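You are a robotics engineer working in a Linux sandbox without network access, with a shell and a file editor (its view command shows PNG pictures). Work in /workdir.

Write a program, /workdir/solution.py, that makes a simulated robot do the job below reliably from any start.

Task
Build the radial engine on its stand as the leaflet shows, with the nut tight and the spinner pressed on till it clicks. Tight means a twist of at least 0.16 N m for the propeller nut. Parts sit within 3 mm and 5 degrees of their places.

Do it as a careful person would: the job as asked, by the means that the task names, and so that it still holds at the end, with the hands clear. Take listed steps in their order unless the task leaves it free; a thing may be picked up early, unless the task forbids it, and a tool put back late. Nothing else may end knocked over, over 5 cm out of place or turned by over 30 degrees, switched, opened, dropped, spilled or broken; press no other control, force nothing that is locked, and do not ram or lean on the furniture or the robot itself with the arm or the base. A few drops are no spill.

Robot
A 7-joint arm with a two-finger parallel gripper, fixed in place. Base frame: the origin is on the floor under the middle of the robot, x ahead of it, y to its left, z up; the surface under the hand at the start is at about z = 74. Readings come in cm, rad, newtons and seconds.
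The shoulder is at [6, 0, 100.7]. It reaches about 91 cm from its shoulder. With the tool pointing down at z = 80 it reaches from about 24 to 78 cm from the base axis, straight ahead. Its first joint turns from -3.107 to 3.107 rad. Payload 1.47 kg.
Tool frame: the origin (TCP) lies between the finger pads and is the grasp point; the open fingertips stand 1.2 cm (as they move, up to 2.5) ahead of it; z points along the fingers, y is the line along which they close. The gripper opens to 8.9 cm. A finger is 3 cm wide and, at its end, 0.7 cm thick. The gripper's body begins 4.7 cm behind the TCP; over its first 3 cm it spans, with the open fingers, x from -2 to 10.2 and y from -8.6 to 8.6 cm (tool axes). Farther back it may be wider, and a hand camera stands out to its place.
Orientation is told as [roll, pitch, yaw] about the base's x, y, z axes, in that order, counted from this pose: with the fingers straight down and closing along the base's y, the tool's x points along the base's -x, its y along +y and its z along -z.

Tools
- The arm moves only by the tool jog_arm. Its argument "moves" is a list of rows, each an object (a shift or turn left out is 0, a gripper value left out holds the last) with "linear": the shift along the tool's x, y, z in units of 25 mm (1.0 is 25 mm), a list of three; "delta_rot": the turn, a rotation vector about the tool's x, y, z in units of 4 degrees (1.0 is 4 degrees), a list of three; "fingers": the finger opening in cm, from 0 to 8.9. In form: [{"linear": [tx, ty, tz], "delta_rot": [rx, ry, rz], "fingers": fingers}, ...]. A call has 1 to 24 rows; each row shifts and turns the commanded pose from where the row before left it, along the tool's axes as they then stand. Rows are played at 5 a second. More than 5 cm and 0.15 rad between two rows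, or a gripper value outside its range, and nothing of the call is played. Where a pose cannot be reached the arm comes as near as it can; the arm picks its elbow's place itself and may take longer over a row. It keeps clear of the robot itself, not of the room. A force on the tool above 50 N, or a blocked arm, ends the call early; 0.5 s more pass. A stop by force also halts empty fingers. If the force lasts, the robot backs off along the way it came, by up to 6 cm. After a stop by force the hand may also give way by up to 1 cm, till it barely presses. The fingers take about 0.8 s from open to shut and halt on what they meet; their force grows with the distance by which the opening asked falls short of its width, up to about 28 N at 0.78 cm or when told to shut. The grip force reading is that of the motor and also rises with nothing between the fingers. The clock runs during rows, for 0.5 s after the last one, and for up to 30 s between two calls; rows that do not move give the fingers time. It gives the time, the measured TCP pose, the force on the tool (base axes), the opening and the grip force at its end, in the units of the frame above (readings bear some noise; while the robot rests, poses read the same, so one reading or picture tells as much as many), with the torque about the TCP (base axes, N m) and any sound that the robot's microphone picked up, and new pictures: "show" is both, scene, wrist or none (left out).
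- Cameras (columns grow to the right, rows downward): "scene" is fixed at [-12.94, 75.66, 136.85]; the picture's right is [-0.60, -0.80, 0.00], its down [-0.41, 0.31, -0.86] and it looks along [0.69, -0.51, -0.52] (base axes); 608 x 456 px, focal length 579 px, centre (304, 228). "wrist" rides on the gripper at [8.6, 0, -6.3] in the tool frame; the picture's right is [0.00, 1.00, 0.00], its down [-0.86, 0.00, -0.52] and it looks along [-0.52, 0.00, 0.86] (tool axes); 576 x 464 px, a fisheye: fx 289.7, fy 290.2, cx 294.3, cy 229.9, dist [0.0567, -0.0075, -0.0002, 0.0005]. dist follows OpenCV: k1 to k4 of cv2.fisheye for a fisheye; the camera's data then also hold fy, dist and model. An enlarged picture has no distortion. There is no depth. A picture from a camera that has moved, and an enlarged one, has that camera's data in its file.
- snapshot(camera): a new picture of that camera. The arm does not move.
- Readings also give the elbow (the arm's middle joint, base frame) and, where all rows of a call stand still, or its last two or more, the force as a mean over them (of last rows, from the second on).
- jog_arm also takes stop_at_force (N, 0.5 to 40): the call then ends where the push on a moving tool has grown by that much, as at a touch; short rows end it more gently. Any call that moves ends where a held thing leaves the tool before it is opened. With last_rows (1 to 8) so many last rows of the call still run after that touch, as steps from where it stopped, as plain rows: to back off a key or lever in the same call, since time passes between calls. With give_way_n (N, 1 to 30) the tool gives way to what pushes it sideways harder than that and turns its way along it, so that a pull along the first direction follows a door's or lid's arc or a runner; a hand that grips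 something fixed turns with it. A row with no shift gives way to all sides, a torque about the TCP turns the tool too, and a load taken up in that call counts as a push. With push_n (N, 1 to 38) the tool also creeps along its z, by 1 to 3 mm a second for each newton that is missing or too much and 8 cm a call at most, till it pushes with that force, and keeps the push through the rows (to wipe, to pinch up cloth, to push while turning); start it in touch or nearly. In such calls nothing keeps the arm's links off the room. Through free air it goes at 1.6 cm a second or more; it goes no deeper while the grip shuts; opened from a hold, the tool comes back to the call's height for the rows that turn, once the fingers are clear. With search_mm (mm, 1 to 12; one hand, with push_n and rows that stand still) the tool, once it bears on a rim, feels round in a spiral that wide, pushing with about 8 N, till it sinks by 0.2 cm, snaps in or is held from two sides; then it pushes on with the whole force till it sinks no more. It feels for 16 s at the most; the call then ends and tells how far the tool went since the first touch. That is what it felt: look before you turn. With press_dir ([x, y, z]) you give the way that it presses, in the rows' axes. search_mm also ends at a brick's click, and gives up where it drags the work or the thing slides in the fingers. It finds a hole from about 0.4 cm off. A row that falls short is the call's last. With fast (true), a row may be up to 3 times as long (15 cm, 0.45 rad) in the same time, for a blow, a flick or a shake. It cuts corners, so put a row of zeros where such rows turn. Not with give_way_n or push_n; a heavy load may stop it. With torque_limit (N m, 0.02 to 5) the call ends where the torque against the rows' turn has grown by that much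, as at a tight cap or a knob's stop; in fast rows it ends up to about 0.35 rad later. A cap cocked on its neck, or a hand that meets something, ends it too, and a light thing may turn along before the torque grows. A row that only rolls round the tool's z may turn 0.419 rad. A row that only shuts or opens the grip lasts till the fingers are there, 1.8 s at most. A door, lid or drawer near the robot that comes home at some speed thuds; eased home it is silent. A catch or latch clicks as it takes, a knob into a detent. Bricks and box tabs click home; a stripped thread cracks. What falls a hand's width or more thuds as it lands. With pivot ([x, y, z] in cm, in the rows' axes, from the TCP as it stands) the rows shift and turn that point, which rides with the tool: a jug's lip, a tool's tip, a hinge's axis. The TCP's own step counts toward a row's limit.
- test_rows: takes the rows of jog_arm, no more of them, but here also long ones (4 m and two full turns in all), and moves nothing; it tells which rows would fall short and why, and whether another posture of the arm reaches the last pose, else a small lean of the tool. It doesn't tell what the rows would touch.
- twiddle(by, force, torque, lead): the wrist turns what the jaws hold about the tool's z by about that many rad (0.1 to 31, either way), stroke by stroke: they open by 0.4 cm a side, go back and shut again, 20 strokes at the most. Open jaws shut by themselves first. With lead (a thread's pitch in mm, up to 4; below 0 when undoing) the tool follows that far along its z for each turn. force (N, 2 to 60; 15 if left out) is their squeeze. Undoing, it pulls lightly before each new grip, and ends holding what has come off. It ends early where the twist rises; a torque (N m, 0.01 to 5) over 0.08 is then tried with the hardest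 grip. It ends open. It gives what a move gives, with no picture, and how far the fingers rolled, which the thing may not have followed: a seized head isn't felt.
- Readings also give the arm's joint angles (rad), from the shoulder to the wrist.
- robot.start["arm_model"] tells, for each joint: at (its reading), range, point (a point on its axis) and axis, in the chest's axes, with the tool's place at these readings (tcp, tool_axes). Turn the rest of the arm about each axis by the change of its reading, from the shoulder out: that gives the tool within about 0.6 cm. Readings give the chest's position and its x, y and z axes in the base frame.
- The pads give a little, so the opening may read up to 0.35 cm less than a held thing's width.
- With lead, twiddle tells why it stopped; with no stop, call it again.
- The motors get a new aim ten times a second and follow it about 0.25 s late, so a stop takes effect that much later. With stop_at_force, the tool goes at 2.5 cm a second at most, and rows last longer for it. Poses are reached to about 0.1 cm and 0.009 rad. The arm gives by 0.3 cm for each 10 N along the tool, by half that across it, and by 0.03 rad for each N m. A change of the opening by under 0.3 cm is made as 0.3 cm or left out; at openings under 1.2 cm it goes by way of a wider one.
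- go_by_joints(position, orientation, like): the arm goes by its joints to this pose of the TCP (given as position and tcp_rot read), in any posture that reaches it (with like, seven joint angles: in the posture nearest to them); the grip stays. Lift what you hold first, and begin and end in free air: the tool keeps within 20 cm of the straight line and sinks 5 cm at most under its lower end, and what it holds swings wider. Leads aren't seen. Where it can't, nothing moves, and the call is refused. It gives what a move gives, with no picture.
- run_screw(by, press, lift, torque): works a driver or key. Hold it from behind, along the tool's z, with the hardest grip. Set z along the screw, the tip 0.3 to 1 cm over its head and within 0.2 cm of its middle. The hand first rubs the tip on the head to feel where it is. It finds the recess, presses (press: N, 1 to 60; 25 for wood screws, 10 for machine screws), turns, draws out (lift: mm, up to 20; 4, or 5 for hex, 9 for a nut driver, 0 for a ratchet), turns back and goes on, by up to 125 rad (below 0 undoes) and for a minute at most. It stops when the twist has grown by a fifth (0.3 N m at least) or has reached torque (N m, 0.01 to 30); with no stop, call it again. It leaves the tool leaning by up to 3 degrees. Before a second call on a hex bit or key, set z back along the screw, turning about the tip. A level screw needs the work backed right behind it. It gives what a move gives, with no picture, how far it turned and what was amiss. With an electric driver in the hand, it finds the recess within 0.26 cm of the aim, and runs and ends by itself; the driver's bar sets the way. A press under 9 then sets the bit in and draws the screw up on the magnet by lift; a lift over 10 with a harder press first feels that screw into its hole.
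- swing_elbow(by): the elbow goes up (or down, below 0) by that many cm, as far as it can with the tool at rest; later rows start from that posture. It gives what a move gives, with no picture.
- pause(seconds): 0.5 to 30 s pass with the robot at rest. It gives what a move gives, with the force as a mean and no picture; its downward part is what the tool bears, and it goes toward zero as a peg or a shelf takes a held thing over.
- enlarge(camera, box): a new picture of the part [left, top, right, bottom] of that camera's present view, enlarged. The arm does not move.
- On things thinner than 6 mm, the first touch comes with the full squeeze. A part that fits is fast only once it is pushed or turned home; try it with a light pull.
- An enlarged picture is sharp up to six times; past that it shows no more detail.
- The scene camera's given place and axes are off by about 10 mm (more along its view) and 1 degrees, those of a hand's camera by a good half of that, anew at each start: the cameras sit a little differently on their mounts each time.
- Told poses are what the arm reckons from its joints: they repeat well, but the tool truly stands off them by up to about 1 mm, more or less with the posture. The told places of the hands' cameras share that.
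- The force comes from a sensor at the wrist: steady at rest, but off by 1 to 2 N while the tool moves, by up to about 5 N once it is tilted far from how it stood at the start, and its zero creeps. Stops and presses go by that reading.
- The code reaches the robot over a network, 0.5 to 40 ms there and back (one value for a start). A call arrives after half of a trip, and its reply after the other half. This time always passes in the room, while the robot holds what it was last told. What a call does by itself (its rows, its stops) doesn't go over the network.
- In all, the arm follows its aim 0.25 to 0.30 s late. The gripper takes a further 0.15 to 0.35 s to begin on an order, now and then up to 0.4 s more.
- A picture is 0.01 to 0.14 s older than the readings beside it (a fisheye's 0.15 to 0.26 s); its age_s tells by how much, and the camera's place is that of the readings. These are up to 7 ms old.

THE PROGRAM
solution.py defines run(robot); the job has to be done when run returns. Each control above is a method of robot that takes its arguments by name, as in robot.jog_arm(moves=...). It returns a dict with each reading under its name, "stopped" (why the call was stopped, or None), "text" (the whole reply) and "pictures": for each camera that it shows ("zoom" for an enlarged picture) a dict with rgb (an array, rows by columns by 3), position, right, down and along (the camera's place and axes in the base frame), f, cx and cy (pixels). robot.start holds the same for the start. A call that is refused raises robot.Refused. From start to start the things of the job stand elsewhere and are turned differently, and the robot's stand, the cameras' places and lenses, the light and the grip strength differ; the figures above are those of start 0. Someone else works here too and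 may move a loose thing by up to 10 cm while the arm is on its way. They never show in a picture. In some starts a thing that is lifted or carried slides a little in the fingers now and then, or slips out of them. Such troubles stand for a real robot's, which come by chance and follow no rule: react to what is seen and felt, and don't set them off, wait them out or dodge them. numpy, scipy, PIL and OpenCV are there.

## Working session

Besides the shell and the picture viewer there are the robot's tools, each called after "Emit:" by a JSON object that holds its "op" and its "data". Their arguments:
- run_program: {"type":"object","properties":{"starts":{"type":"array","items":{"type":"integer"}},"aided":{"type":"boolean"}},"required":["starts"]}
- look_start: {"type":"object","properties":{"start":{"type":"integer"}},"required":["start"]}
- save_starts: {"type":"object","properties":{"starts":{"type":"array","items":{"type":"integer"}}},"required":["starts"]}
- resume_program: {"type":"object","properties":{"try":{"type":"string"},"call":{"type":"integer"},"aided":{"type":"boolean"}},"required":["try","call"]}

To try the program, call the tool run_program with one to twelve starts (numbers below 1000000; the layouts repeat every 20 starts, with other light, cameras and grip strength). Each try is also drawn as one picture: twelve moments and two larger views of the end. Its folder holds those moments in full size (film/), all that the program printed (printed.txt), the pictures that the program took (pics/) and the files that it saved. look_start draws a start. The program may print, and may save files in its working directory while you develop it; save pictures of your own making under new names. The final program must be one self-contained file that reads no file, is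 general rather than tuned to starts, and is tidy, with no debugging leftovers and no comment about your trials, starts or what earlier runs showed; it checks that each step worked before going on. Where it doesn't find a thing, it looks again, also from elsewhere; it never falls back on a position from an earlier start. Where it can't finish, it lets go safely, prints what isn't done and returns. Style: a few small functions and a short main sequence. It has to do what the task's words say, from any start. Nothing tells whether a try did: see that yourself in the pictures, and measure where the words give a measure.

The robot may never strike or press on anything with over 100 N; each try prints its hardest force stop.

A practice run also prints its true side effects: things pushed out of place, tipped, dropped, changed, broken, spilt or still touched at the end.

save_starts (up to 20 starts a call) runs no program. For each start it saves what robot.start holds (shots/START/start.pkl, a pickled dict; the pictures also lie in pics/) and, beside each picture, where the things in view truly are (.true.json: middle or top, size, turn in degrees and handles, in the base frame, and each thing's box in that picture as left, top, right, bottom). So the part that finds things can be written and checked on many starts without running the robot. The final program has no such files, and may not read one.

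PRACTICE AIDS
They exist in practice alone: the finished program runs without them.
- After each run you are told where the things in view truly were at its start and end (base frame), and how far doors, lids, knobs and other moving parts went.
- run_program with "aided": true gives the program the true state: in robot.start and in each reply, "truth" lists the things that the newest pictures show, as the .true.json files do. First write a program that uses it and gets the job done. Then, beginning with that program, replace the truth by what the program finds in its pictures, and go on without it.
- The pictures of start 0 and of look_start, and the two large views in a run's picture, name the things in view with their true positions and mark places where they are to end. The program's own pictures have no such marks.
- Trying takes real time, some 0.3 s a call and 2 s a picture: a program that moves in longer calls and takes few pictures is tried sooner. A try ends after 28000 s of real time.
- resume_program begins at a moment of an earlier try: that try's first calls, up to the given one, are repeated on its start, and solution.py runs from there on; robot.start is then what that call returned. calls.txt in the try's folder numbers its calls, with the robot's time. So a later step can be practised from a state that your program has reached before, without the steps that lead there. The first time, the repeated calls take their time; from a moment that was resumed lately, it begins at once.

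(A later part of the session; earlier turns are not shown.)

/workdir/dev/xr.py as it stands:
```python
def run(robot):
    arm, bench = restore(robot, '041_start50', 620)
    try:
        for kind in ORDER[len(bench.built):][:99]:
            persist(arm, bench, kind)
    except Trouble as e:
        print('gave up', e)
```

```bash
cd /workdir && cat src/f_job.py
```

```text
# ---------------------------------------------------------------- looking

def withdraw(arm, bench):
    """Takes the hand above the leaflet's height, and the elbow over the line from the shoulder to it."""
    bearing, spin = posture(arm.aim)[0], np.copysign(PI / 2, arm.joints[6])
    goal = posed(bearing, 54, TABLE + 34, spin)
    travel(arm, bench, goal)
    if abs(arm.joints[0] - bearing) > 0.3:
        angles = Rotation.from_matrix((goal @ turn(y=PI))[:3, :3]).as_euler("xyz")
        with suppress(Trouble):
            arm.act("go_by_joints", position=goal[:3, 3].tolist(), orientation=angles.tolist(),
                    like=[bearing, 0.2, 0, 1.5, 0, 1.4, spin])


def sweep(arm, bench):
    """Pictures along an arc over the table; another arc each time."""
    withdraw(arm, bench)
    bearing, _, _, spin, *_ = posture(arm.aim)
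    radius, bench.sweeps, views = (54, 50, 57)[bench.sweeps % 3], bench.sweeps + 1, []
    for offset in np.arange(-2.5, 3) * (0.36 if bearing < bench.bearing else -0.36):
        eye = posed(bench.bearing + offset, radius, TABLE + 39, spin, 0, 0.25)
        travel(arm, bench, eye @ frame(-arm.camera[:3, 3]))
        views.append(arm.look())
    return views


def find_furniture(bench, views):
    front, leaflet = find_front(views), find_leaflet(views)
    if front is None or leaflet is None:
        raise Trouble("the table or the leaflet was not found")
    bench.front, bench.leaflet = front, leaflet


def find_parts(bench, views):
    screens = [part.kind.shape.box.grown(0.5).at(part.pose) for part in bench.mounted() if part.kind is not EXHAUST]
    table = TableMap(views, bench.front, [bench.leaflet] + screens)
    foot = bench.leaflet.points(0.5)
    table.wipe(foot[foot[:, 2] < TABLE + 3], 1.2)
    table.wipe(apply(bench.stand, STAND.cloud), 1.5)
    bench.loose = []
    for kind in PLAINEST_FIRST:
        count = ORDER[len(bench.mounted()):].count(kind)
        doubted = [part.pose[:3, 3] for part in bench.mistakes if part.kind is kind]
        if count:
            bench.loose += [Part(kind, pose) for _, pose in table.find(kind.shape, kind.period, count, doubted)]


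def measure_stand(arm, bench):
    """Finds the stand exactly and, while it is bare, how the camera truly sits on the hand."""
    centre, side, pictures = apply(bench.stand, (0, 0, 5)), np.sign(posture(arm.aim)[3]), []
    for spin, pitch in ((2.3, -0.3), (1.4, 0.35), (0, 0.2), (-1.4, -0.05), (-2.3, 0.35)):
        pose = arm.looking_at(centre, 24, heading(centre - SHOULDER) - side * spin, pitch)
        if in_reach(pose) and is_free(pose, BODY + fingers(arm.width), bench.obstacles(), 1.0):
            travel(arm, bench, pose)
            pictures.append(arm.look(centre, 9).picture)
    engine = bench.engine()

    def fit_all(guesses):
        views = [View(picture, arm.mount) for picture in pictures]
        fits = [(view, *best_fit(view, engine, guesses, 2.5, (1, 1, 1, 0.02, 0.02, 0.1))) for view in views]
        fits = sorted((fit for fit in fits if fit[2] > 0.35), key=lambda fit: -fit[2])
        if len(fits) < 3:
            raise Trouble("the stand was not seen well")
        return [fit[:2] for rank, fit in enumerate(fits) if rank < 3 or fit[2] > 0.8 * fits[0][2]]

    stand = fit_all([bench.stand @ turn(z=yaw) for yaw in np.arange(-5, 5) * SLOT_ANGLE / 10])[0][1]
    for _ in range(2):
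        correction, stand, error = calibrate(*zip(*fit_all([stand])), 0.001 if bench.mounted() else 0.5)
        arm.mount = arm.mount @ correction
    if error > 3:
        raise Trouble("the views of the stand disagree")
    bench.move_stand(stand)


def take_stock(arm, bench):
    """Finds the table, the leaflet, the stand and the loose parts."""
    views = sweep(arm, bench)
    if not bench.mounted():
        find_furniture(bench, views)
        stands = TableMap(views, bench.front, [bench.leaflet]).find(STAND)
        if not stands:
            raise Trouble("the stand was not found")
        bench.stand = stands[0][1]
    measure_stand(arm, bench)
    views = [View(view.picture, arm.mount) for view in views]
    if not bench.mounted():
        find_furniture(bench, views)
    find_parts(bench, views)


def fit_part(arm, kind, guesses, radius, spread, axes=np.eye(3)):
    """Looks at a part that is expected near the middle one of the guesses; returns its pose and the fit's quality."""
    shape = kind.shape
    view = arm.look(apply(guesses[len(guesses) // 2], shape.middle), min(shape.box.high[0], 7) + np.max(radius) + 0.5)
    return best_fit(view, shape, guesses, radius, spread, axes, [block.at(arm.pose) for block in fingers(arm.width)])


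def yawed(part, span):
    """The part's pose, turned in fine steps by up to span."""
    steps = int(span * part.kind.shape.box.high[0] / 0.3) if part.kind.period else 0
    return [part.pose @ turn(z=span * k / max(steps, 1)) for k in range(-steps, steps + 1)]


def measure_loose(arm, bench, part):
    """Puts the pose of a part that lies on the table right."""
    pose, quality = fit_part(arm, part.kind, yawed(part, 0.8), 2.0, (0.5, 0.5, 0, 0, 0, 0.2 * bool(part.kind.period)))
    if quality < 0.4:
        bench.mistakes.append(part)
        raise Trouble(f"no {part.kind.name} where it was expected")
    part.pose = pose


def measure_held(arm, part):
    """Puts the hold right: the part may have slid or swung between the pads, and the ring may have rolled."""
    kind, pads = part.kind, arm.pose @ shift(z=fingertip(arm.width) - 0.7)
    rolls = np.linspace(-0.24, 0.24, 9) if kind is EXHAUST else [0]
    guesses = [pads @ turn(roll, swing) @ inv(pads) @ arm.pose @ inv(part.hold)
               for roll, swing in product(rolls, np.linspace(-0.6, 0.6, 25))]
    spread = 0.3, 0.1, 0.3, 0.01 + 0.05 * (kind is EXHAUST), 0.15, 0.03 * bool(kind.period)
    pose, quality = fit_part(arm, kind, guesses, (1.2, 0.25), spread, arm.pose[:3, :3])
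    if quality < 0.45 or not arm.holds():
        raise Trouble(f"the {kind.name} is not in the hand as it should be")
    part.hold = inv(pose) @ arm.pose


def measure_placed(arm, part):
    """The pose of a part that has been let go on the stand, and the fit's quality."""
    return fit_part(arm, part.kind, yawed(part, 0.3), 1.0, (0.2, 0.2, 0.2, 0.03, 0.03, 0.03 * bool(part.kind.period)))


# ---------------------------------------------------------------- handling

def approach(arm, bench, part):
    """Comes over the part and measures it; returns a grasp, and whether it serves for mounting."""
    for attempt in range(4):
        grasp, direct = plan_grasp(arm, bench, part)
        if grasp is None:
            break
        hover = part.pose @ grasp.tool @ shift(z=-8)
        if attempt and distance(hover, arm.aim) < 2.5 and norm(turn_between(hover, arm.aim)) < 0.3:
            arm.move(hover)
            return grasp, direct
        arm.grip(grasp.opening)
        travel(arm, bench, hover)
        measure_loose(arm, bench, part)
    raise Trouble(f"the hand cannot get at the {part.kind.name}")


def take(arm, bench, part, grasp):
    tool = part.pose @ grasp.tool
    arm.grip(grasp.opening)
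    arm.move(tool @ shift(z=-4.5), step=2)
    if not arm.feel(tool, 6, 0.45):
        raise Trouble(f"the fingers met something on the way to the {part.kind.name}")
    arm.grip(0)
    if arm.width < grasp.width - 0.55:
        raise Trouble(f"the {part.kind.name} was missed")
    bench.loose.remove(part)
    bench.held, part.grasp, part.hold = part, grasp, grasp.tool


def let_go(arm, bench, room):
    """Opens the fingers by room on each side and draws them off."""
    arm.grip(arm.width + 2 * room)
    bench.held = None
    arm.move(arm.aim @ shift(z=-3), step=1)


def set_down(arm, bench, part, place):
    """Lowers the held part on to the table, pushes it level if it has swung in the fingers, and lets go."""
    tool = place @ part.grasp.tool
    travel(arm, bench, shift(z=LIFT) @ tool)
    arm.feel(shift(z=-0.1) @ tool, 4)
    for _ in range(3):
        if arm.pose[2, 3] > tool[2, 3] + 0.6:
            arm.feel(tool, 12, 0.15, give_way_n=2)
    let_go(arm, bench, 0.8)
    part.pose = place
    bench.loose.append(part)
    arm.move(tool @ shift(z=-8))


def pick(arm, bench, kind):
    """Takes a part of that kind in a grasp for mounting, if need be by way of a better place on the table."""
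    parts = sorted((part for part in bench.loose if part.kind is kind), key=lambda part: distance(part.pose, bench.stand))
    part = next((part for part in parts if plan_grasp(arm, bench, part)[0]), None)
    if part is None:
        raise Trouble(f"no {kind.name} within reach")
    for _ in range(3):
        grasp, direct = approach(arm, bench, part)
        place = None if direct else plan_set_down(bench, part, grasp)
        take(arm, bench, part, grasp)
        arm.move(*plan_lift(bench, part), step=1)
        if direct:
            return part
        set_down(arm, bench, part, place)
    raise Trouble(f"the {kind.name} cannot be taken from above")


def clear_hand(arm, bench):
    """Puts down what the hand holds, and gets the hand into free air."""
    part = bench.held
    with suppress(Trouble):
        arm.act("swing_elbow", by=10)
    if part is None or not arm.holds():
        with suppress(Trouble):
            let_go(arm, bench, 0.4)
        arm.feel(arm.aim @ shift(z=-5), 15, 0.5)
        return
    if distance(arm.pose, bench.stand @ shift(z=10)) < 14:
        arm.feel(shift(z=max(0, TABLE + SHAFT_TOP + 4 - arm.pose[2, 3])) @ arm.aim, 15)
    now = arm.pose @ inv(part.grasp.tool)
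    part.pose = shift(*now[:2, 3], TABLE) @ turn(z=heading(now[:, 0]))
    set_down(arm, bench, part, plan_set_down(bench, part, part.grasp))


# ---------------------------------------------------------------- mounting

THREAD_PITCH_MM, TWIST = 1.25, 0.25


def height(arm, part):
    """How far the held part is above part.pose."""
    return (arm.pose @ inv(part.hold))[2, 3] - part.pose[2, 3]


def sink(arm, part, goal, step=0.15, pushes=8, centre=False):
    """Lowers the held part to the height goal, giving way sideways where it rubs; tells whether it got there."""
    options, stalls = {}, 0
    for _ in range(pushes):
        before, aside = height(arm, part), (part.pose - arm.pose @ inv(part.hold))[:2, 3] * centre
        if before < goal + 0.12 or arm.feel(shift(*aside, goal - before) @ arm.aim, 5.5, step, **options):
            return True
        if not arm.holds():
            raise Trouble(f"the {part.kind.name} slipped out")
        options, centre, stalls = {"give_way_n": 1}, False, stalls + (before - height(arm, part) < 0.03)
        if stalls == 3:
            break
    return height(arm, part) < goal + 0.2


def lead_in(part):
    """How far beside its place a part is led in: the ring and the cylinders keep away from the crankcase."""
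    if part.kind is CYLINDER:
        return (0.07 * part.pose[:3, 0] + 0.05 * unit(SHOULDER - part.pose[:3, 3]))[:2]
    return -2 * (part.pose @ part.hold)[:2, 2] * (part.kind is EXHAUST)


def enter(arm, bench, part):
    """Brings the held part over its place, and a little way on to the shaft or into the slot."""
    def over(height, nudge=(0, 0)):
        return shift(*(nudge + aside), height) @ part.pose @ part.hold

    aside, planned = lead_in(part), part.pose @ part.hold
    rim = (POST_TOP if part.kind is CYLINDER else SHAFT_TOP) - part.kind.seat
    travel(arm, bench, over(rim + 2.2))
    for nudge in [(0, 0)] * 2 + [(0.15 * np.cos(a), 0.15 * np.sin(a)) for a in np.arange(6) * 2.4]:
        measure_held(arm, part)
        tool = part.pose @ part.hold
        if tilt_between(tool, planned) > 0.15 or drop_height(bench, tool) > drop_height(bench, planned) + 0.4:
            raise Trouble(f"the {part.kind.name} has slid in the fingers")
        arm.move(over(rim + 0.8, nudge))
        arm.move(over(rim + 0.3, nudge))
        if sink(arm, part, max(rim - 0.9, 0.3), pushes=4):
            return
        arm.move(shift(z=rim + 0.5 - height(arm, part)) @ arm.aim, over(rim + 1.5), step=0.5)
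    raise Trouble(f"the {part.kind.name} does not go in")


def lower(arm, bench, part):
    """Takes the held part down until it bears on its seat, or as far as the shaft lets the hand go."""
    drop = drop_height(bench, part.pose @ part.hold)
    for goal, step in ((2, 0.5), (0.6, 0.3), (0.2, 0.15)):
        if not sink(arm, part, drop + goal, step, centre=part.kind is EXHAUST and goal < 2):
            raise Trouble(f"the {part.kind.name} sticks")
    if not drop and arm.feel(shift(z=-0.6 - height(arm, part)) @ arm.aim, 4, 0.1):
        raise Trouble(f"the {part.kind.name} finds no seat")


def mount(arm, bench, part):
    """Puts the held part in its place (the nut and the spinner as far as they slide), and draws the hand off."""
    kind = part.kind
    part.pose = plan_seat(arm, bench, part)
    enter(arm, bench, part)
    if kind in (NUT, SPINNER):
        arm.feel(shift(z=-height(arm, part)) @ arm.aim, 4, 0.15)
    else:
        lower(arm, bench, part)
    bench.placed = part
    let_go(arm, bench, 0.25)
    arm.feel(shift(z=5 if kind is CYLINDER else max(3, TABLE + SHAFT_TOP + 4 - arm.aim[2, 3])) @ arm.aim, 15, 0.5)
    arm.grip(OPEN)


def over_shaft(bench, z, spin):
    """The upright tool on the shaft's axis, z above the table."""
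    return posed(*posture(bench.stand @ shift(z=z))[:3], spin)


def tighten(arm, bench):
    """Screws the nut down until it bears with the twist."""
    tool = over_shaft(bench, NUT.seat + 0.6 + fingertip(NUT.width), 0.5)
    arm.grip(NUT.width + 1.2)
    travel(arm, bench, shift(z=3) @ tool)
    for _ in range(8):
        arm.move(tool)
        if "torque asked" in (arm.act("twiddle", by=14, lead=THREAD_PITCH_MM, torque=TWIST) or ""):
            arm.move(shift(z=4) @ arm.aim)
            return arm.grip(OPEN)
    raise Trouble("the nut does not get tight")


def click_on(arm, bench):
    """Presses on the spinner's tip with the end of one finger until it clicks.

    The loose spinner leans where the finger drifts, so the finger is steered along the shaft's axis,
    and round it once the push is firm.
    """
    tool = over_shaft(bench, SPINNER.seat + SPINNER.shape.box.high[2] + fingertip(0), 0) @ shift(y=0.35)
    arm.grip(0)
    travel(arm, bench, shift(z=2) @ tool)
    arm.move(shift(z=0.6) @ tool)
    for step in range(40):
        firm = norm(arm.reply["force"]) > 28
        aside = (tool - arm.pose)[:2, 3] + 0.15 * firm * np.array([np.cos(0.7 * step), np.sin(0.7 * step)])
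        if arm.clicked or arm.pose[2, 3] < tool[2, 3] - 0.5 or arm.jog([shift(*0.7 * aside, 0.15 * (firm - 1)) @ arm.aim]):
            break
    arm.move(shift(z=4) @ arm.aim)
    arm.grip(OPEN)
    if not arm.clicked:
        raise Trouble("the spinner does not click")


def inspect(arm, bench, part):
    """Checks that the part sits right, in doubt from more sides; if it does not, the hand takes it back."""
    middle, fits = apply(part.pose, part.kind.shape.middle), []
    for spin in (None, 1.2, -1.2):
        if spin or distance(arm.aim, part.pose) > 18:
            travel(arm, bench, arm.looking_at(middle, 26, heading(middle - SHOULDER) - (spin or 0), 0.2))
        pose, quality = measure_placed(arm, part)
        if quality > 0.5 and distance(pose, part.pose) < 0.28 and norm(turn_between(pose, part.pose)) < 0.075:
            return
        fits.append((pose, quality))
    pose, quality = max(fits, key=lambda fit: fit[1])
    if quality < 0.45:
        bench.placed = None
    elif part.kind not in (NUT, SPINNER):
        part.pose, bench.placed = pose, None
        bench.loose.append(part)
        arm.grip(part.grasp.width + 1)
        travel(arm, bench, part.pose @ part.grasp.tool @ shift(z=-10))
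        take(arm, bench, part, Grasp(part.grasp.tool, part.grasp.width, 0.4))
    raise Trouble(f"the {part.kind.name} does not sit right")


def install(arm, bench, kind):
    if abs(arm.joints[0] - posture(arm.aim)[0]) > 0.8:
        withdraw(arm, bench)
    if bench.placed is None:
        mount(arm, bench, pick(arm, bench, kind))
    if kind is NUT:
        tighten(arm, bench)
    if kind is SPINNER:
        click_on(arm, bench)
    inspect(arm, bench, bench.placed)
    bench.built, bench.placed = bench.mounted(), None


def persist(arm, bench, kind):
    """Installs a part; after trouble it empties the hand, takes stock anew and tries again."""
    for attempt in range(8):
        try:
            if attempt:
                clear_hand(arm, bench)
            if attempt or not bench.built:
                take_stock(arm, bench)
            return install(arm, bench, kind)
        except Trouble as trouble:
            print(f"Trouble: {trouble}")
    raise Trouble("too many tries")


def run(robot):
    arm = Arm(robot)
    scene = View(robot.start["pictures"]["scene"])
    sight = scene.pose[:3, 2]
    bench = Bench(heading(scene.eye + sight * (TABLE - scene.eye[2]) / sight[2] - SHOULDER))
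    try:
        for kind in ORDER:
            persist(arm, bench, kind)
        print("The engine is built.")
    except Trouble:
        print("Not mounted:", ", ".join(kind.name for kind in ORDER[len(bench.built):]))
        with suppress(Trouble):
            clear_hand(arm, bench)
    with suppress(Trouble):
        withdraw(arm, bench)
```

```bash
cd /workdir && ls runs | tail -30 && cat dev/debug.py dev/sum.sh dev/resume.sh dev/sub.py dev/show.py && bash dev/sum.sh 043 | cut -c1-220 | head -80
```

```text
036_start42
037_start42
038_start42
039_start42
040_start42
041_start42
041_start44
041_start45
041_start46
041_start47
041_start48
041_start49
041_start50
041_start51
041_start52
041_start53
041_start54
042_start50
043_start55
043_start56
043_start57
043_start58
043_start59
043_start60
043_start61
043_start62
043_start63
043_start64
043_start65
043_start66


# ---- debug hooks
import pickle, time as _time
np.set_printoptions(suppress=True, linewidth=220, precision=2)
_S = dict(n=0, arm=None, truth=None, bench=None)
_NAMES = {'cylinder': 'engine cylinder', 'propeller': 'two-blade propeller'}
_log = open('log.txt', 'w')
def _p(*a):
    arm = _S['arm']
    print(f"[{_S['n']} t{arm.reply['clock'] if arm and hasattr(arm, 'reply') else 0:.0f}]", *a, file=_log, flush=True)
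class _Robot:
    def __init__(s, robot): s.r = robot; s.start = robot.start; s.Refused = robot.Refused; _S['truth'] = robot.start.get('truth')
    def __getattr__(s, name):
        f = getattr(s.r, name)
        def g(**k):
            r = f(**k); _S['n'] += 1
            if r.get('pictures'): _S['truth'] = r.get('truth'); _S['pic'] = _S['n']; _S['npic'] = _S.get('npic', 0) + 1
            if name == 'snapshot' and _S.get('last') != 'snapshot': _S['seen'] = {}
            if r.get('pictures'): _S['last'] = name
            if name == 'snapshot': _S.setdefault('seen', {}).update({(t['name'], *np.round(t['centre'])): t for t in r.get('truth') or []})
            if r.get('stopped') and 'as much as was asked' not in r['stopped']: _p('  STOP', name, r['stopped'][:160], r.get('position'), 'F', r.get('force'))
            extra = [l for l in r['text'].split('\n') if l.split(':')[0] not in ('clock', 'position', 'tcp_rot', 'force', 'moment', 'grip_width', 'finger_force', 'joint angles', 'elbow', 'chest position', 'chest axes', 'mean force') and not l.startswith(('joints allow', 'stops so far')) and l != r.get('stopped')]
            if extra and not r.get('pictures') and name != 'pause' and not all(e.startswith('mean') for e in extra): _p('  TEXT', name, ' | '.join(extra)[:400])
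            return r
        return g
_init = Arm.__init__
def _i(self, robot): _S['arm'] = self; _init(self, _Robot(robot))
Arm.__init__ = _i
def _truth(shape, pose):
    kind = [k for k in ORDER if k.shape is shape]
    if not kind or not _S['truth']: return ''
    c = apply(pose, shape.middle)
    T = [t for t in _S['truth'] if t['name'] == _NAMES.get(kind[0].name, kind[0].name)]
    if not T: return 'no truth'
    t = min(T, key=lambda t: norm(c - t['centre']))
    return f"err {c - t['centre']} yaw {np.degrees(wrap(heading(pose[:, 0]) - np.radians(t['yaw']), kind[0].period)) if kind[0].period else 0:.1f} truetilt {t.get('tilt')}"
_best = best_fit
def best_fit(view, shape, guesses, radius, spread, axes=np.eye(3), screens=()):
    pose, q = _best(view, shape, guesses, radius, spread, axes, screens)
    g = guesses[len(guesses) // 2]
    name = ([k.name for k in ORDER if k.shape is shape] + ['stand'])[0]
    _p(f"  fit {name} q={q:.2f} d={axes.T @ (apply(pose, shape.middle) - apply(g, shape.middle))} r(deg)={np.degrees(axes.T @ g[:3, :3] @ turn_between(g, pose))}", _truth(shape, pose))
    pickle.dump(dict(pic=_S['pic'], npic=_S['npic'], mount=_S['arm'].mount, name=name, guesses=guesses, radius=radius, spread=spread, axes=axes, tool=_S['arm'].pose, width=_S['arm'].width, pose=pose, q=q, truth=_S['truth']), open('fits.pkl', 'ab'))
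    return pose, q
def _trace(name, show=lambda r, *a: ''):
    f = globals().get(name)
    if f is None: return
    def g(*a, **k):
        t = _time.process_time()
        try: r = f(*a, **k)
        except Trouble as e:
            if not hasattr(e, 'told'):
                e.told = 1; _p(name, 'TROUBLE', e, _st())
            raise
        _p(name, f'({_time.process_time() - t:.1f}s)', show(r, *a)); return r
    globals()[name] = g
def _st():
    a = _S['arm']; return f"post {posture(a.pose)} w {a.width} q {np.array(a.reply['joint angles'])} F {a.reply['force']}"
_trace('calibrate', lambda r, *a: f"mount {r[0][:3, 3]} {turn_between(np.eye(4), r[0]) * 1000} stand {r[1][:3, 3]} {np.degrees(heading(r[1][:, 0])):.2f} err {r[2]:.2f}")
def _fp(r, bench, *a):
    _p('  TRUTH', ' '.join(f"{t['name'][-9:]}{t['centre']}/{t.get('tilt')}" for t in _S.get('seen', {}).values()))
    _S['bench'] = bench; pickle.dump(dict(front=bench.front, stand=bench.stand, mount=_S['arm'].mount, leaflet=(bench.leaflet.low, bench.leaflet.high, bench.leaflet.pose), loose=[(p.kind.name, p.pose) for p in bench.loose]), open('bench.pkl', 'ab'))
    return ' '.join(f"{p.kind.name[:11]}{p.pose[:2, 3].round(1)}" for p in bench.loose)
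_trace('find_parts', _fp)
_trace('take', lambda r, *a: a[2].kind.name + ' ' + _st())
_trace('set_down', lambda r, *a: _st())
_trace('clear_hand', lambda r, *a: _st())
_trace('withdraw', lambda r, *a: _st())
_trace('sink', lambda r, *a: f'{r} goal {a[2]:.2f} h {height(a[0], a[1]):.2f}')
_trace('tighten')
_trace('click_on')
_trace('plan_lift', lambda r, *a: f'aside {distance(r[0], r[1]) * (len(r) > 2):.1f} {len(r)}')
_trace('lower', lambda r, *a: f'h {height(a[0], a[2]):.2f}')
_trace('take_stock')
_trace('enter', lambda r, *a: _st())
_trace('install', lambda r, *a: '=====' + a[2].name)

_feel = Arm.feel
def _f(self, pose, *a, **k):
    r = _feel(self, pose, *a, **k)
    if VERBOSE or not r: _p('    feel', r, 'left', self.pose[:3, 3] - pose[:3, 3], 'F', self.reply['force'], 'M', self.reply['moment'])
    return r
Arm.feel = _f
VERBOSE = False
def _dump(bench, arm):
    return dict(n=_S['n'], bearing=bench.bearing, front=bench.front, stand=bench.stand, mount=arm.mount, leaflet=(bench.leaflet.low, bench.leaflet.high, bench.leaflet.pose), loose=[(p.kind.name, p.pose) for p in bench.loose], built=[(p.kind.name, p.pose) for p in bench.built], start=arm.robot.start['pictures']['wrist'], camera=arm.camera)
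_inst = install
def install(arm, bench, kind):
    pickle.dump(_dump(bench, arm), open('points.pkl', 'ab')); _p('CHECKPOINT', kind.name)
    return _inst(arm, bench, kind)
def restore(robot, run, n):
    import glob
    with open(glob.glob(f'/workdir/runs/{run}*')[0] + '/points.pkl', 'rb') as f:
        while (d := pickle.load(f))['n'] != n: pass
    robot.start['pictures'] = {'wrist': d['start']}
    arm = Arm(robot); arm.mount, arm.camera = d['mount'], d['camera']; _S['n'] = n
    K = {k.name: k for k in ORDER}
    bench = Bench(d['bearing']); bench.front, bench.stand = d['front'], d['stand']; bench.leaflet = Block(*d['leaflet'][:2], pose=d['leaflet'][2])
    bench.loose = [Part(K[a], b) for a, b in d['loose']]; bench.built = [Part(K[a], b) for a, b in d['built']]
    return arm, bench
_co = click_on
def click_on(arm, bench):
    j = arm.jog; rows = []
    def jj(path, **o):
        r = j(path, **o)
        if len(path) == 1: rows.append(f"{arm.pose[:3, 3] - bench.stand[:3, 3]}{np.round(arm.reply['force'])}")
        return r
    arm.jog = jj
    try: return _co(arm, bench)
    finally: del arm.jog; _p('  PRESS', len(rows), *rows[:1], '..', *rows[-3:])
#!/bin/bash
# sum.sh RUN: troubles of each start
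for d in /workdir/runs/$1_*; do echo "== $(basename $d): $(grep -c '=====' $d/log.txt) built; $(tail -1 $d/printed.txt | cut -c1-100)"; grep -E "TROUBLE|  STOP|heard: [^s]" $d/log.txt | grep -v "twist at the wrist" | sed 's/ post \[.*//; s/; the commanded pose is now the measured one//' | cut -c1-150 | head -${2:-8}; done
#!/bin/bash
# resume.sh RUN CALL [COUNT]: builds a solution that goes on from a checkpoint
cat > /workdir/dev/xr.py <<EOT
def run(robot):
    arm, bench = restore(robot, '$1', $2)
    try:
        for kind in ORDER[len(bench.built):][:${3:-99}]:
            persist(arm, bench, kind)
    except Trouble as e:
        print('gave up', e)
EOT
bash /workdir/dev/build.sh dev/debug.py dev/xr.py
def sub(path, old, new):
    path='/workdir/src/'+path if '/' not in path else path
    s=open(path).read(); assert s.count(old)==1,(path,old,s.count(old)); open(path,'w').write(s.replace(old,new))
def subfn(path, first, after, new):
    path='/workdir/src/'+path
    s=open(path).read(); a=s.index(first); b=s.index(after,a+1) if after else len(s); open(path,'w').write(s[:a]+new+s[b:])
from fits import *
ims=[]
for a in sys.argv[1:]:
    run,sel=a.split(':'); R=records(run)
    for s in sel.split(','):
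        ims+=[draw(r) for r in R if (str(r['pic'])==s if s.isdigit() else s in r['name'])]
ims=ims[:12]; n=len(ims)
sheet(ims,min(n,3 if n<=6 else 4),'/workdir/v/a.png',0.9 if n<=6 else 0.65)
== 043_start55: 16 built; The engine is built.
[303 t513] enter TROUBLE the cylinder has slid in the fingers
== 043_start56: 16 built; The engine is built.
[65 t132] install TROUBLE no cam gear where it was expected
[113 t230] take TROUBLE the cam gear was missed
[350 t630] install TROUBLE no cylinder where it was expected
== 043_start57: 16 built; The engine is built.
== 043_start58: 16 built; The engine is built.
[320 t555] enter TROUBLE the ignition ring has slid in the fingers
[376 t680] enter TROUBLE the ignition ring has slid in the fingers
== 043_start59: 16 built; The engine is built.
[122 t232] take TROUBLE the cylinder was missed
== 043_start60: 16 built; The engine is built.
[98 t191] take TROUBLE the cylinder was missed
[307 t556] install TROUBLE no cylinder within reach
== 043_start61: 16 built; The engine is built.
== 043_start62: 16 built; The engine is built.
== 043_start63: 16 built; The engine is built.
== 043_start64: 16 built; The engine is built.
== 043_start65: 16 built; The engine is built.
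== 043_start66: 16 built; The engine is built.
```

```bash
cd /workdir && grep -nE "^\[(3[0-9][0-9]) " runs/043_start58/log.txt | cut -c1-260 | head -60; echo; grep -nE "^\[(6[0-9]|7[0-9]|11[0-3]|34[0-9]|35[0-9]|36[0-9]|37[0-9]) " runs/043_start56/log.txt | cut -c1-420 | head -50
```

```text
162:[300 t520] sink (0.0s) True goal 0.90 h 0.85
163:[301 t522] sink (0.0s) True goal 0.50 h 0.50
164:[301 t522] lower (0.0s) h 0.50
165:[307 t530]   fit nose case q=0.82 d=[0.01 0.02 0.06] r(deg)=[-0.32 -0.1   0.  ] err [ 0.1  -0.01  0.06] yaw 0.0 truetilt 0
166:[307 t530] install (1.8s) =====nose case
167:[307 t530] CHECKPOINT ignition ring
168:[311 t538]   fit ignition ring q=0.80 d=[-0.09  0.05  0.  ] r(deg)=[ 0. -0. -0.] err [ 0.11 -0.03  0.  ] yaw 0.0 truetilt 0
169:[316 t546] take (0.0s) ignition ring post [-0.26 56.06 76.36 -1.31  0.   -0.  ] w 5.48 q [-0.38  0.59  0.12  1.86 -0.1   0.7  -1.24] F [-0.4, 0.3, 0.0]
170:[316 t546] plan_lift (0.0s) aside 0.0 3
171:[320 t555]   fit ignition ring q=0.51 d=[-0.32  0.1  -0.55] r(deg)=[ 0.71 -2.17 -0.03] err [ 0.14 -0.38 -0.15] yaw 0.0 truetilt 0
172:[320 t555] enter TROUBLE the ignition ring has slid in the fingers post [ 0.35 43.58 92.8  -1.22 -0.   -0.  ] w 5.45 q [-0.08 -0.07  0.42  2.24  0.04  0.97 -1.25] F [-0.4, 0.1, -0.1]
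173:[321 t555]   TEXT swing_elbow out of reach, approached as far as the arm can: row 1
174:[327 t567] set_down (0.3s) post [ 0.57 52.21 84.39 -1.21 -0.   -0.  ] w 7.03 q [ 0.11  0.36  0.49  2.   -0.23  0.83 -1.05] F [-0.5, 0.5, -0.2]
175:[327 t567] clear_hand (0.3s) post [ 0.57 52.21 84.39 -1.21 -0.   -0.  ] w 7.03 q [ 0.11  0.36  0.49  2.   -0.23  0.83 -1.05] F [-0.5, 0.5, -0.2]
176:[329 t571] withdraw (0.0s) post [  0.57  53.99 108.03  -1.57   0.     0.  ] w 7.03 q [ 0.54  0.22  0.04  1.44 -0.    1.48 -1.57] F [-0.7, 0.1, 0.0]
177:[363 t631]   fit stand q=0.61 d=[-0.04  0.01  0.02] r(deg)=[0.18 0.76 0.07] 
178:[363 t631]   fit stand q=0.74 d=[-0.   -0.02 -0.01] r(deg)=[-0.06  0.08  0.12] 
179:[363 t631]   fit stand q=0.71 d=[ 0.   -0.02 -0.02] r(deg)=[-0.08 -0.06  0.12] 
180:[363 t631]   fit stand q=0.67 d=[-0.01 -0.02 -0.05] r(deg)=[-0.45 -0.04  0.05] 
181:[363 t631]   fit stand q=0.72 d=[ 0.    0.01 -0.09] r(deg)=[-0.16  0.1   0.09] 
182:[363 t631]   fit stand q=0.61 d=[-0.01  0.02  0.02] r(deg)=[ 0.27  0.71 -0.05] 
183:[363 t631]   fit stand q=0.74 d=[ 0. -0. -0.] r(deg)=[0. 0. 0.] 
184:[363 t631]   fit stand q=0.71 d=[ 0.01 -0.   -0.01] r(deg)=[-0.02 -0.14  0.01] 
185:[363 t631]   fit stand q=0.67 d=[-0.01  0.01 -0.05] r(deg)=[-0.47 -0.15 -0.05] 
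186:[363 t631]   fit stand q=0.72 d=[ 0.01  0.02 -0.08] r(deg)=[-0.1   0.02 -0.02] 
187:[363 t631] calibrate (0.0s) mount [-0.  0.  0.] [-0. -0.  0.] stand [47.09 14.95 73.99] 0.03 err 0.72
188:[363 t631]   fit stand q=0.61 d=[-0.02  0.02  0.02] r(deg)=[ 0.2   0.79 -0.02] 
189:[363 t631]   fit stand q=0.74 d=[-0.   -0.    0.01] r(deg)=[-0.06  0.08  0.02] 
190:[363 t631]   fit stand q=0.71 d=[ 0. -0. -0.] r(deg)=[-0.08 -0.06  0.03] 
191:[363 t631]   fit stand q=0.67 d=[-0.01  0.   -0.03] r(deg)=[-0.48 -0.05 -0.04] 
192:[363 t631]   fit stand q=0.72 d=[ 0.    0.02 -0.08] r(deg)=[-0.16  0.1   0.  ] 
193:[363 t631] calibrate (0.0s) mount [-0.  0.  0.] [-0. -0.  0.] stand [47.09 14.95 73.99] 0.03 err 0.70
194:[363 t631]   TRUTH aust ring[47.0, 15.1, 76.3]/0 cam gear[47.0, 15.0, 79.3]/0 nose case[47.0, 15.0, 81.5]/0 tion ring[49.9, 28.1, 74.5]/0 ve washer[42.0, -21.1, 74.5]/0 propeller[60.3, 32.7, 74.6]/0 re washer[68.3, -15.1, 74.4]/0  cylinder[50.6, 10.5, 78.7
195:[363 t631] find_parts (4.0s) propeller[60.2 32.6] ignition ri[50. 28.] spinner[ 51.  -16.6] pressure wa[ 68.2 -15.2] propeller n[ 56.2 -30. ] drive washe[ 42.2 -21.2]
196:[363 t631] take_stock (53.0s) 
197:[363 t631] CHECKPOINT ignition ring
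198:[367 t666]   fit ignition ring q=0.82 d=[ 0.    0.08 -0.  ] r(deg)=[-0.  0.  0.] err [ 0.12  0.   -0.  ] yaw 0.0 truetilt 0
199:[372 t674] take (0.0s) ignition ring post [ 0.57 52.31 76.39  1.87 -0.   -0.  ] w 5.48 q [ 0.22  0.52  0.36  2.02 -0.28  0.65  2.07] F [-0.4, 0.4, 0.0]
200:[372 t674] plan_lift (0.0s) aside 0.0 3
201:[376 t680]   fit ignition ring q=0.71 d=[ 0.06 -0.06 -0.39] r(deg)=[-0.02  0.58  0.  ] err [ 0.12 -0.01  0.06] yaw 0.0 truetilt 0
202:[376 t680] enter TROUBLE the ignition ring has slid in the fingers post [ 0.35 43.68 92.87  1.4   0.    0.  ] w 5.48 q [-0.01 -0.07  0.36  2.23  0.03  0.98  1.38] F [-0.5, 0.3, -0.3]
203:[377 t680]   TEXT swing_elbow out of reach, approached as far as the arm can: row 1
204:[383 t694] set_down (0.5s) post [ 0.57 52.25 84.43 -0.21  0.   -0.  ] w 7.1 q [ 0.06  0.38  0.54  1.99 -0.25  0.84 -0.04] F [-0.8, 0.2, -0.1]
205:[383 t694] clear_hand (0.6s) post [ 0.57 52.25 84.43 -0.21  0.   -0.  ] w 7.1 q [ 0.06  0.38  0.54  1.99 -0.25  0.84 -0.04] F [-0.8, 0.2, -0.1]
206:[385 t699] withdraw (0.0s) post [  0.57  54.   108.01  -1.57   0.    -0.  ] w 7.1 q [ 0.55  0.23  0.02  1.44 -0.    1.48 -1.57] F [-0.9, 0.3, -0.3]

34:[61 t125]   fit exhaust ring q=0.67 d=[0.05 0.12 0.12] r(deg)=[ 0.08 -0.27  0.  ] err [0.09 0.1  0.19] yaw 0.0 truetilt 0
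35:[61 t125] install (2.1s) =====exhaust ring
36:[61 t125] CHECKPOINT cam gear
37:[65 t132]   fit cam gear q=0.22 d=[ 0.   -0.42  0.  ] r(deg)=[-0. -0. -0.] err [22.8  11.92  0.  ] yaw 0.0 truetilt 0
38:[65 t132] install TROUBLE no cam gear where it was expected post [ 0.39 69.44 86.81  0.91  0.    0.  ] w 3.28 q [ 0.49  0.95 -0.21  0.92  0.18  1.29  0.84] F [-0.1, 0.0, 0.1]
39:[66 t132]   TEXT swing_elbow out of reach, approached as far as the arm can: row 1
40:[69 t139] clear_hand (0.0s) post [ 0.39 69.41 94.69  0.91 -0.   -0.  ] w 4.08 q [ 0.45  1.   -0.2   0.59  0.17  1.56  0.86] F [0.2, -0.1, -0.4]
41:[70 t141] withdraw (0.0s) post [  0.39  54.03 108.07   1.57  -0.    -0.  ] w 4.08 q [ 0.68  0.24 -0.35  1.43  0.08  1.49  1.52] F [0.0, 0.1, 0.4]
64:[113 t230] take TROUBLE the cam gear was missed post [ 0.32 43.85 78.89 -1.52 -0.   -0.  ] w 0.0 q [ 0.5   0.21 -0.18  2.36  0.07  0.57 -1.57] F [0.2, 0.1, 0.2]
187:[345 t619]   fit cylinder q=0.80 d=[-0.01 -0.08 -0.1 ] r(deg)=[ 0.41 -0.68 -0.07] err [0.07 0.03 0.06] yaw 0.5 truetilt 2
188:[345 t619] install (1.7s) =====cylinder
189:[345 t619] CHECKPOINT cylinder
190:[350 t630]   fit cylinder q=0.23 d=[ 1.67 -0.33  0.  ] r(deg)=[-0. -0. -7.] err [-55.73  37.82  -3.5 ] yaw 165.7 truetilt 2
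191:[350 t630] install TROUBLE no cylinder where it was expected post [ 1.88 72.04 84.94 -0.58  0.    0.2 ] w 4.08 q [ 1.43  1.04  0.78  1.07 -0.62  1.08 -0.35] F [0.4, 0.1, -0.1]
192:[351 t630]   TEXT swing_elbow out of reach, approached as far as the arm can: row 1
193:[354 t637] clear_hand (0.0s) post [ 1.87 70.72 92.85 -0.59  0.    0.2 ] w 4.88 q [ 1.64  0.79  0.33  1.09 -0.13  1.13 -0.56] F [0.2, 0.3, 0.0]
194:[356 t641] withdraw (0.0s) post [  1.87  54.03 108.03  -1.57   0.    -0.  ] w 4.88 q [ 1.81  0.23  0.07  1.44 -0.02  1.49 -1.56] F [0.1, 0.2, -0.1]
```

```bash
cd /workdir && grep -E "TRUTH|find_parts|TROUBLE|CHECKPOINT" runs/043_start60/log.txt | cut -c1-800 | head -40
```

```text
[35 t64]   TRUTH aust ring[55.4, 3.5, 74.7]/0 cam gear[39.0, -16.2, 75.7]/0 nose case[40.3, -3.1, 75.5]/0 tion ring[65.3, -12.5, 74.5]/0 ve washer[57.9, -17.6, 74.5]/0 propeller[54.7, 44.9, 74.6]/0 re washer[53.4, -19.2, 74.4]/0  cylinder[40.9, 7.2, 75.2]/0  cylinder[64.9, 22.6, 75.2]/0  cylinder[42.8, 31.7, 75.2]/0  cylinder[39.2, 44.2, 75.2]/0  cylinder[64.0, 31.5, 75.2]/0  cylinder[54.8, 62.3, 75.2]/0  cylinder[62.8, 46.5, 75.2]/0 eller nut[46.6, -14.4, 74.5]/0 spinner[40.5, 21.8, 75.4]/0
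[35 t64] find_parts (5.7s) exhaust rin[55.4  3.2] propeller[54.5 44.8] nose case[40.6 -3.4] ignition ri[ 65.2 -12.6] cylinder[64.6 22.6] cylinder[42.8 31.6] cylinder[39.3 44. ] cylinder[64.  31.6] cylinder[54.9 62. ] cylinder[40.4  7. ] cylinder[62.5 46.4] spinner[40.4 21.8] pressure wa[ 53.4 -19.4] cam gear[ 39.  -16.4] propeller n[ 46.6 -14.6] drive washe[ 57.8 -17.6]
[35 t64] CHECKPOINT exhaust ring
[62 t130] CHECKPOINT cam gear
[89 t177] CHECKPOINT cylinder
[98 t191] take TROUBLE the cylinder was missed post [ 0.35 63.36 76.81  1.24 -0.   -0.01] w 0.0 q [ 0.51  0.81 -0.22  1.47  0.21  0.89  1.13] F [-0.1, 0.0, -0.3]
[137 t262]   TRUTH aust ring[52.0, 20.0, 76.3]/0 cam gear[52.0, 20.0, 79.3]/0 nose case[40.3, -3.1, 75.5]/0 tion ring[65.3, -12.5, 74.5]/0 ve washer[57.9, -17.6, 74.5]/0 propeller[54.7, 44.9, 74.6]/0 re washer[53.4, -19.2, 74.4]/0  cylinder[40.9, 7.2, 75.2]/0  cylinder[63.9, 13.0, 75.2]/0  cylinder[42.8, 31.7, 75.2]/0  cylinder[39.2, 44.2, 75.2]/0  cylinder[64.0, 31.5, 75.2]/0  cylinder[54.8, 62.3, 75.2]/0  cylinder[62.8, 46.5, 75.2]/0 eller nut[46.6, -14.4, 74.5]/0 spinner[40.5, 21.8, 75.4]/0
[137 t262] find_parts (5.4s) propeller[54.5 44.8] nose case[40.6 -3.4] ignition ri[ 65.2 -12.6] cylinder[42.8 31.6] cylinder[63.8 12.8] cylinder[64.  31.8] cylinder[39.3 44.2] cylinder[40.6  6.8] cylinder[78.4  4.4] cylinder[62.5 46.6] spinner[40.4 21.8] pressure wa[ 53.4 -19.4] propeller n[ 46.6 -14.6] drive washe[ 57.8 -17.6]
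[137 t262] CHECKPOINT cylinder
[163 t321] CHECKPOINT cylinder
[188 t361] CHECKPOINT cylinder
[213 t401] CHECKPOINT cylinder
[240 t444] CHECKPOINT cylinder
[267 t490] CHECKPOINT cylinder
[307 t556] CHECKPOINT cylinder
[307 t556] install TROUBLE no cylinder within reach post [ 0.53 45.82 88.3  -2.16 -0.    0.  ] w 8.88 q [-0.08  0.09  0.61  2.21 -0.06  0.86 -2.12] F [0.2, 0.4, 0.0]
[347 t631]   TRUTH aust ring[52.0, 20.0, 76.3]/0 cam gear[52.0, 20.0, 79.3]/0 nose case[40.3, -3.1, 75.5]/0 tion ring[65.3, -12.5, 74.5]/0 ve washer[57.9, -17.6, 74.5]/0 propeller[54.7, 44.9, 74.6]/0 re washer[53.4, -19.2, 74.4]/0  cylinder[55.6, 24.6, 78.7]/2  cylinder[55.6, 15.5, 78.7]/2  cylinder[57.8, 20.1, 78.7]/2  cylinder[50.7, 25.7, 78.7]/2  cylinder[50.7, 14.4, 78.7]/2  cylinder[54.8, 62.3, 75.2]/0  cylinder[46.8, 22.6, 78.7]/2 eller nut[46.6, -14.4, 74.5]/0 spinner[40.5, 21.8, 75.4]/0
[347 t631] find_parts (5.7s) propeller[54.5 44.8] nose case[40.8 -3.4] ignition ri[ 65.2 -12.6] cylinder[54.9 62. ] spinner[40.6 21.8] pressure wa[ 53.4 -19.4] propeller n[ 46.6 -14.6] drive washe[ 57.8 -17.6]
[347 t631] CHECKPOINT cylinder
[388 t730] CHECKPOINT nose case
[415 t777] CHECKPOINT ignition ring
[440 t820] CHECKPOINT drive washer
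[468 t865] CHECKPOINT propeller
[494 t905] CHECKPOINT pressure washer
[522 t950] CHECKPOINT propeller nut
[557 t1158] CHECKPOINT spinner
```

```bash
cd /workdir && for d in runs/043_* runs/041_*; do echo -n "$(basename $d) "; grep -A4 -E "^\[[0-9]+ t[0-9]+\] take .*ignition" $d/log.txt | grep "fit ign" | sed 's/.*fit ignition ring//' | cut -c1-110; done; sed -n 207,250p runs/043_start58/log.txt | grep -v "fit stand" | cut -c1-200
```

```text
043_start55  q=0.72 d=[-0.09  0.12 -0.09] r(deg)=[0.28 0.04 0.  ] err [-0.08 -0.1   0.  ] yaw 0.0 truetilt 0
043_start56  q=0.74 d=[-0.04  0.1  -0.1 ] r(deg)=[-0.05  0.24 -0.  ] err [0.1  0.11 0.04] yaw 0.0 truetilt 0
043_start57  q=0.69 d=[ 0.11 -0.08  0.05] r(deg)=[ 0.36  0.59 -0.01] err [ 0.04  0.19 -0.06] yaw 0.0 truetilt 1
043_start58  q=0.51 d=[-0.32  0.1  -0.55] r(deg)=[ 0.71 -2.17 -0.03] err [ 0.14 -0.38 -0.15] yaw 0.0 truetilt 0
 q=0.71 d=[ 0.06 -0.06 -0.39] r(deg)=[-0.02  0.58  0.  ] err [ 0.12 -0.01  0.06] yaw 0.0 truetilt 0
 q=0.74 d=[-0.02 -0.07 -0.1 ] r(deg)=[-0.24  0.66 -0.01] err [0.08 0.01 0.05] yaw 0.0 truetilt 1
043_start59  q=0.71 d=[ 0.04 -0.06 -0.09] r(deg)=[-0.02 -0.02 -0.  ] err [0.01 0.03 0.07] yaw 0.0 truetilt 0
043_start60  q=0.69 d=[-0.03 -0.09  0.  ] r(deg)=[ 0.36 -0.14 -0.  ] err [-0.05 -0.14 -0.05] yaw 0.0 truetilt 1
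043_start61  q=0.71 d=[-0.03  0.03 -0.08] r(deg)=[0.08 0.26 0.  ] err [-0.11 -0.06 -0.01] yaw 0.0 truetilt 0
043_start62  q=0.68 d=[ 0.12 -0.11  0.02] r(deg)=[-0.05 -0.11  0.  ] err [0.07 0.06 0.03] yaw 0.0 truetilt 0
043_start63  q=0.71 d=[-0.02  0.04 -0.02] r(deg)=[-0.05  0.26 -0.  ] err [-0.03 -0.08  0.03] yaw 0.0 truetilt 0
043_start64  q=0.71 d=[-0.04  0.06 -0.07] r(deg)=[-0.48  0.34 -0.01] err [ 0.01 -0.11 -0.04] yaw 0.0 truetilt 1
043_start65  q=0.73 d=[-0.03  0.01 -0.03] r(deg)=[-0.17  0.38 -0.  ] err [ 0.06  0.01 -0.03] yaw 0.0 truetilt 0
043_start66  q=0.77 d=[-0.   -0.13 -0.  ] r(deg)=[-0. -0.  0.] err [-0.   -0.09 -0.  ] yaw 0.0 truetilt 0
 q=0.72 d=[-0.1   0.07 -0.03] r(deg)=[-0.12  0.3  -0.  ] err [ 0.04 -0.08  0.01] yaw 0.0 truetilt 0
041_start42  q=0.69 d=[ 0.12 -0.08  0.07] r(deg)=[0.   0.28 0.  ] err [ 0.15 -0.01 -0.08] yaw 0.0 truetilt 0
041_start44  q=0.72 d=[-0.06 -0.03  0.  ] r(deg)=[-0.04  0.16  0.  ] err [0.04 0.01 0.05] yaw 0.0 truetilt 0
041_start45  q=0.70 d=[0.01 0.08 0.05] r(deg)=[ 0.08  0.38 -0.  ] err [ 0.   -0.04 -0.04] yaw 0.0 truetilt 0
041_start46  q=0.75 d=[ 0.09 -0.14  0.  ] r(deg)=[ 0. -0. -0.] err [-0.06 -0.06  0.  ] yaw 0.0 truetilt 0
 q=0.68 d=[-0.    0.01 -0.03] r(deg)=[-0.41 -0.03 -0.01] err [-0.12 -0.03  0.05] yaw 0.0 truetilt 0
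041_start47  q=0.69 d=[-0.    0.08 -0.09] r(deg)=[-0.23  0.15  0.01] err [-0.04 -0.07  0.07] yaw 0.0 truetilt 0
041_start48  q=0.74 d=[0.01 0.01 0.02] r(deg)=[-0.28 -0.02 -0.  ] err [ 0.01  0.18 -0.01] yaw 0.0 truetilt 1
041_start49  q=0.74 d=[ 0.05 -0.08 -0.03] r(deg)=[-0.    0.13  0.  ] err [-0.05  0.07  0.03] yaw 0.0 truetilt 0
041_start50  q=0.69 d=[-0.06  0.11 -0.13] r(deg)=[0.08 0.33 0.  ] err [-0.05  0.12 -0.03] yaw 0.0 truetilt 0
041_start51  q=0.73 d=[ 0.05 -0.05 -0.1 ] r(deg)=[0.29 0.22 0.  ] err [0.01 0.08 0.09] yaw 0.0 truetilt 0
041_start52  q=0.76 d=[ 0.06 -0.07  0.02] r(deg)=[-0.04 -0.12  0.  ] err [-0.01  0.1   0.03] yaw 0.0 truetilt 0
041_start53  q=0.71 d=[-0.14  0.06  0.  ] r(deg)=[-0.13 -0.11 -0.  ] err [-0.08  0.03  0.  ] yaw 0.0 truetilt 0
041_start54  q=0.76 d=[-0.09  0.06  0.05] r(deg)=[ 0.13 -0.05 -0.  ] err [-0.01  0.01 -0.  ] yaw 0.0 truetilt 0
[419 t760] calibrate (0.0s) mount [-0. -0.  0.] [-0. -0.  0.] stand [47.08 14.94 73.99] 0.02 err 0.63
[419 t760] calibrate (0.0s) mount [-0. -0.  0.] [-0. -0.  0.] stand [47.08 14.94 73.99] 0.03 err 0.70
[419 t760]   TRUTH aust ring[47.0, 15.1, 76.3]/0 cam gear[47.0, 15.0, 79.3]/0 nose case[47.0, 15.0, 81.5]/0 tion ring[50.0, 28.2, 74.5]/0 ve washer[42.0, -21.1, 74.5]/0 propeller[60.3, 32.7, 74.6]/0 r
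[419 t760] find_parts (4.3s) propeller[60.4 32.6] ignition ri[50.2 28.2] spinner[ 51.  -16.6] pressure wa[ 68.4 -15.2] propeller n[ 56.2 -30. ] drive washe[ 42.2 -21.2]
[419 t760] take_stock (48.9s) 
[419 t760] CHECKPOINT ignition ring
[423 t795]   fit ignition ring q=0.80 d=[-0.08 -0.11 -0.  ] r(deg)=[-0.  0.  0.] err [ 0.13 -0.09 -0.  ] yaw 0.0 truetilt 0
[428 t803] take (0.0s) ignition ring post [ 0.57 52.38 76.39  1.88  0.   -0.01] w 5.61 q [ 0.18  0.53  0.4   2.02 -0.32  0.65  2.1 ] F [-0.8, 0.2, 0.0]
[428 t803] plan_lift (0.0s) aside 0.0 3
[432 t809]   fit ignition ring q=0.74 d=[-0.02 -0.07 -0.1 ] r(deg)=[-0.24  0.66 -0.01] err [0.08 0.01 0.05] yaw 0.0 truetilt 1
[435 t814] sink (0.0s) True goal 6.60 h 6.50
[435 t814] enter (0.7s) post [ 0.35 43.64 89.59  1.4   0.01 -0.01] w 5.61 q [-0.08 -0.02  0.42  2.29  0.03  0.87  1.37] F [-0.7, 0.2, -0.2]
[436 t816] sink (0.0s) True goal 2.75 h 2.83
[437 t818] sink (0.0s) True goal 1.35 h 1.31
[438 t819] sink (0.0s) True goal 0.95 h 0.96
[438 t819] lower (0.1s) h 0.96
[444 t827]   fit ignition ring q=0.68 d=[ 0.01 -0.02  0.06] r(deg)=[-0.16 -0.19  0.  ] err [ 0.09 -0.08  0.05] yaw 0.0 truetilt 0
[444 t827] install (1.8s) =====ignition ring
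[444 t827] CHECKPOINT drive washer
[449 t838]   fit drive washer q=0.77 d=[-0.08  0.1  -0.  ] r(deg)=[-0.  0.  0.] err [ 0.11  0.02 -0.  ] yaw 0.0 truetilt 0
[454 t845] take (0.0s) drive washer post [-0.53 41.73 76.68  1.31 -0.   -0.  ] w 2.77 q [-0.54  0.22  0.01  2.44  0.    0.48  1.31] F [-0.6, 0.0, 0.0]
[454 t845] plan_lift (0.0s) aside 0.0 3
[459 t856]   fit drive washer q=0.90 d=[ 0.16 -0.08 -0.07] r(deg)=[0.02 0.64 0.  ] err [0.07 0.01 0.06] yaw 0.0 truetilt 0
[462 t860] sink (0.0s) True goal 4.40 h 4.41
[462 t860] enter (0.6s) post [ 0.35 43.65 90.06  1.39 -0.   -0.01] w 2.77 q [-0.05 -0.03  0.4   2.27  0.03  0.9   1.37] F [-0.5, -0.1, 0.1]
[463 t862]     feel False left [-0.07  0.03  0.29] F [-0.7, 0.0, 0.0] M [0.01, -0.08, -0.03]
[464 t863] sink (0.0s) True goal 2.00 h 1.96
[465 t865] sink (0.0s) True goal 0.60 h 0.63
[466 t866] sink (0.0s) True goal 0.20 h 0.25
```

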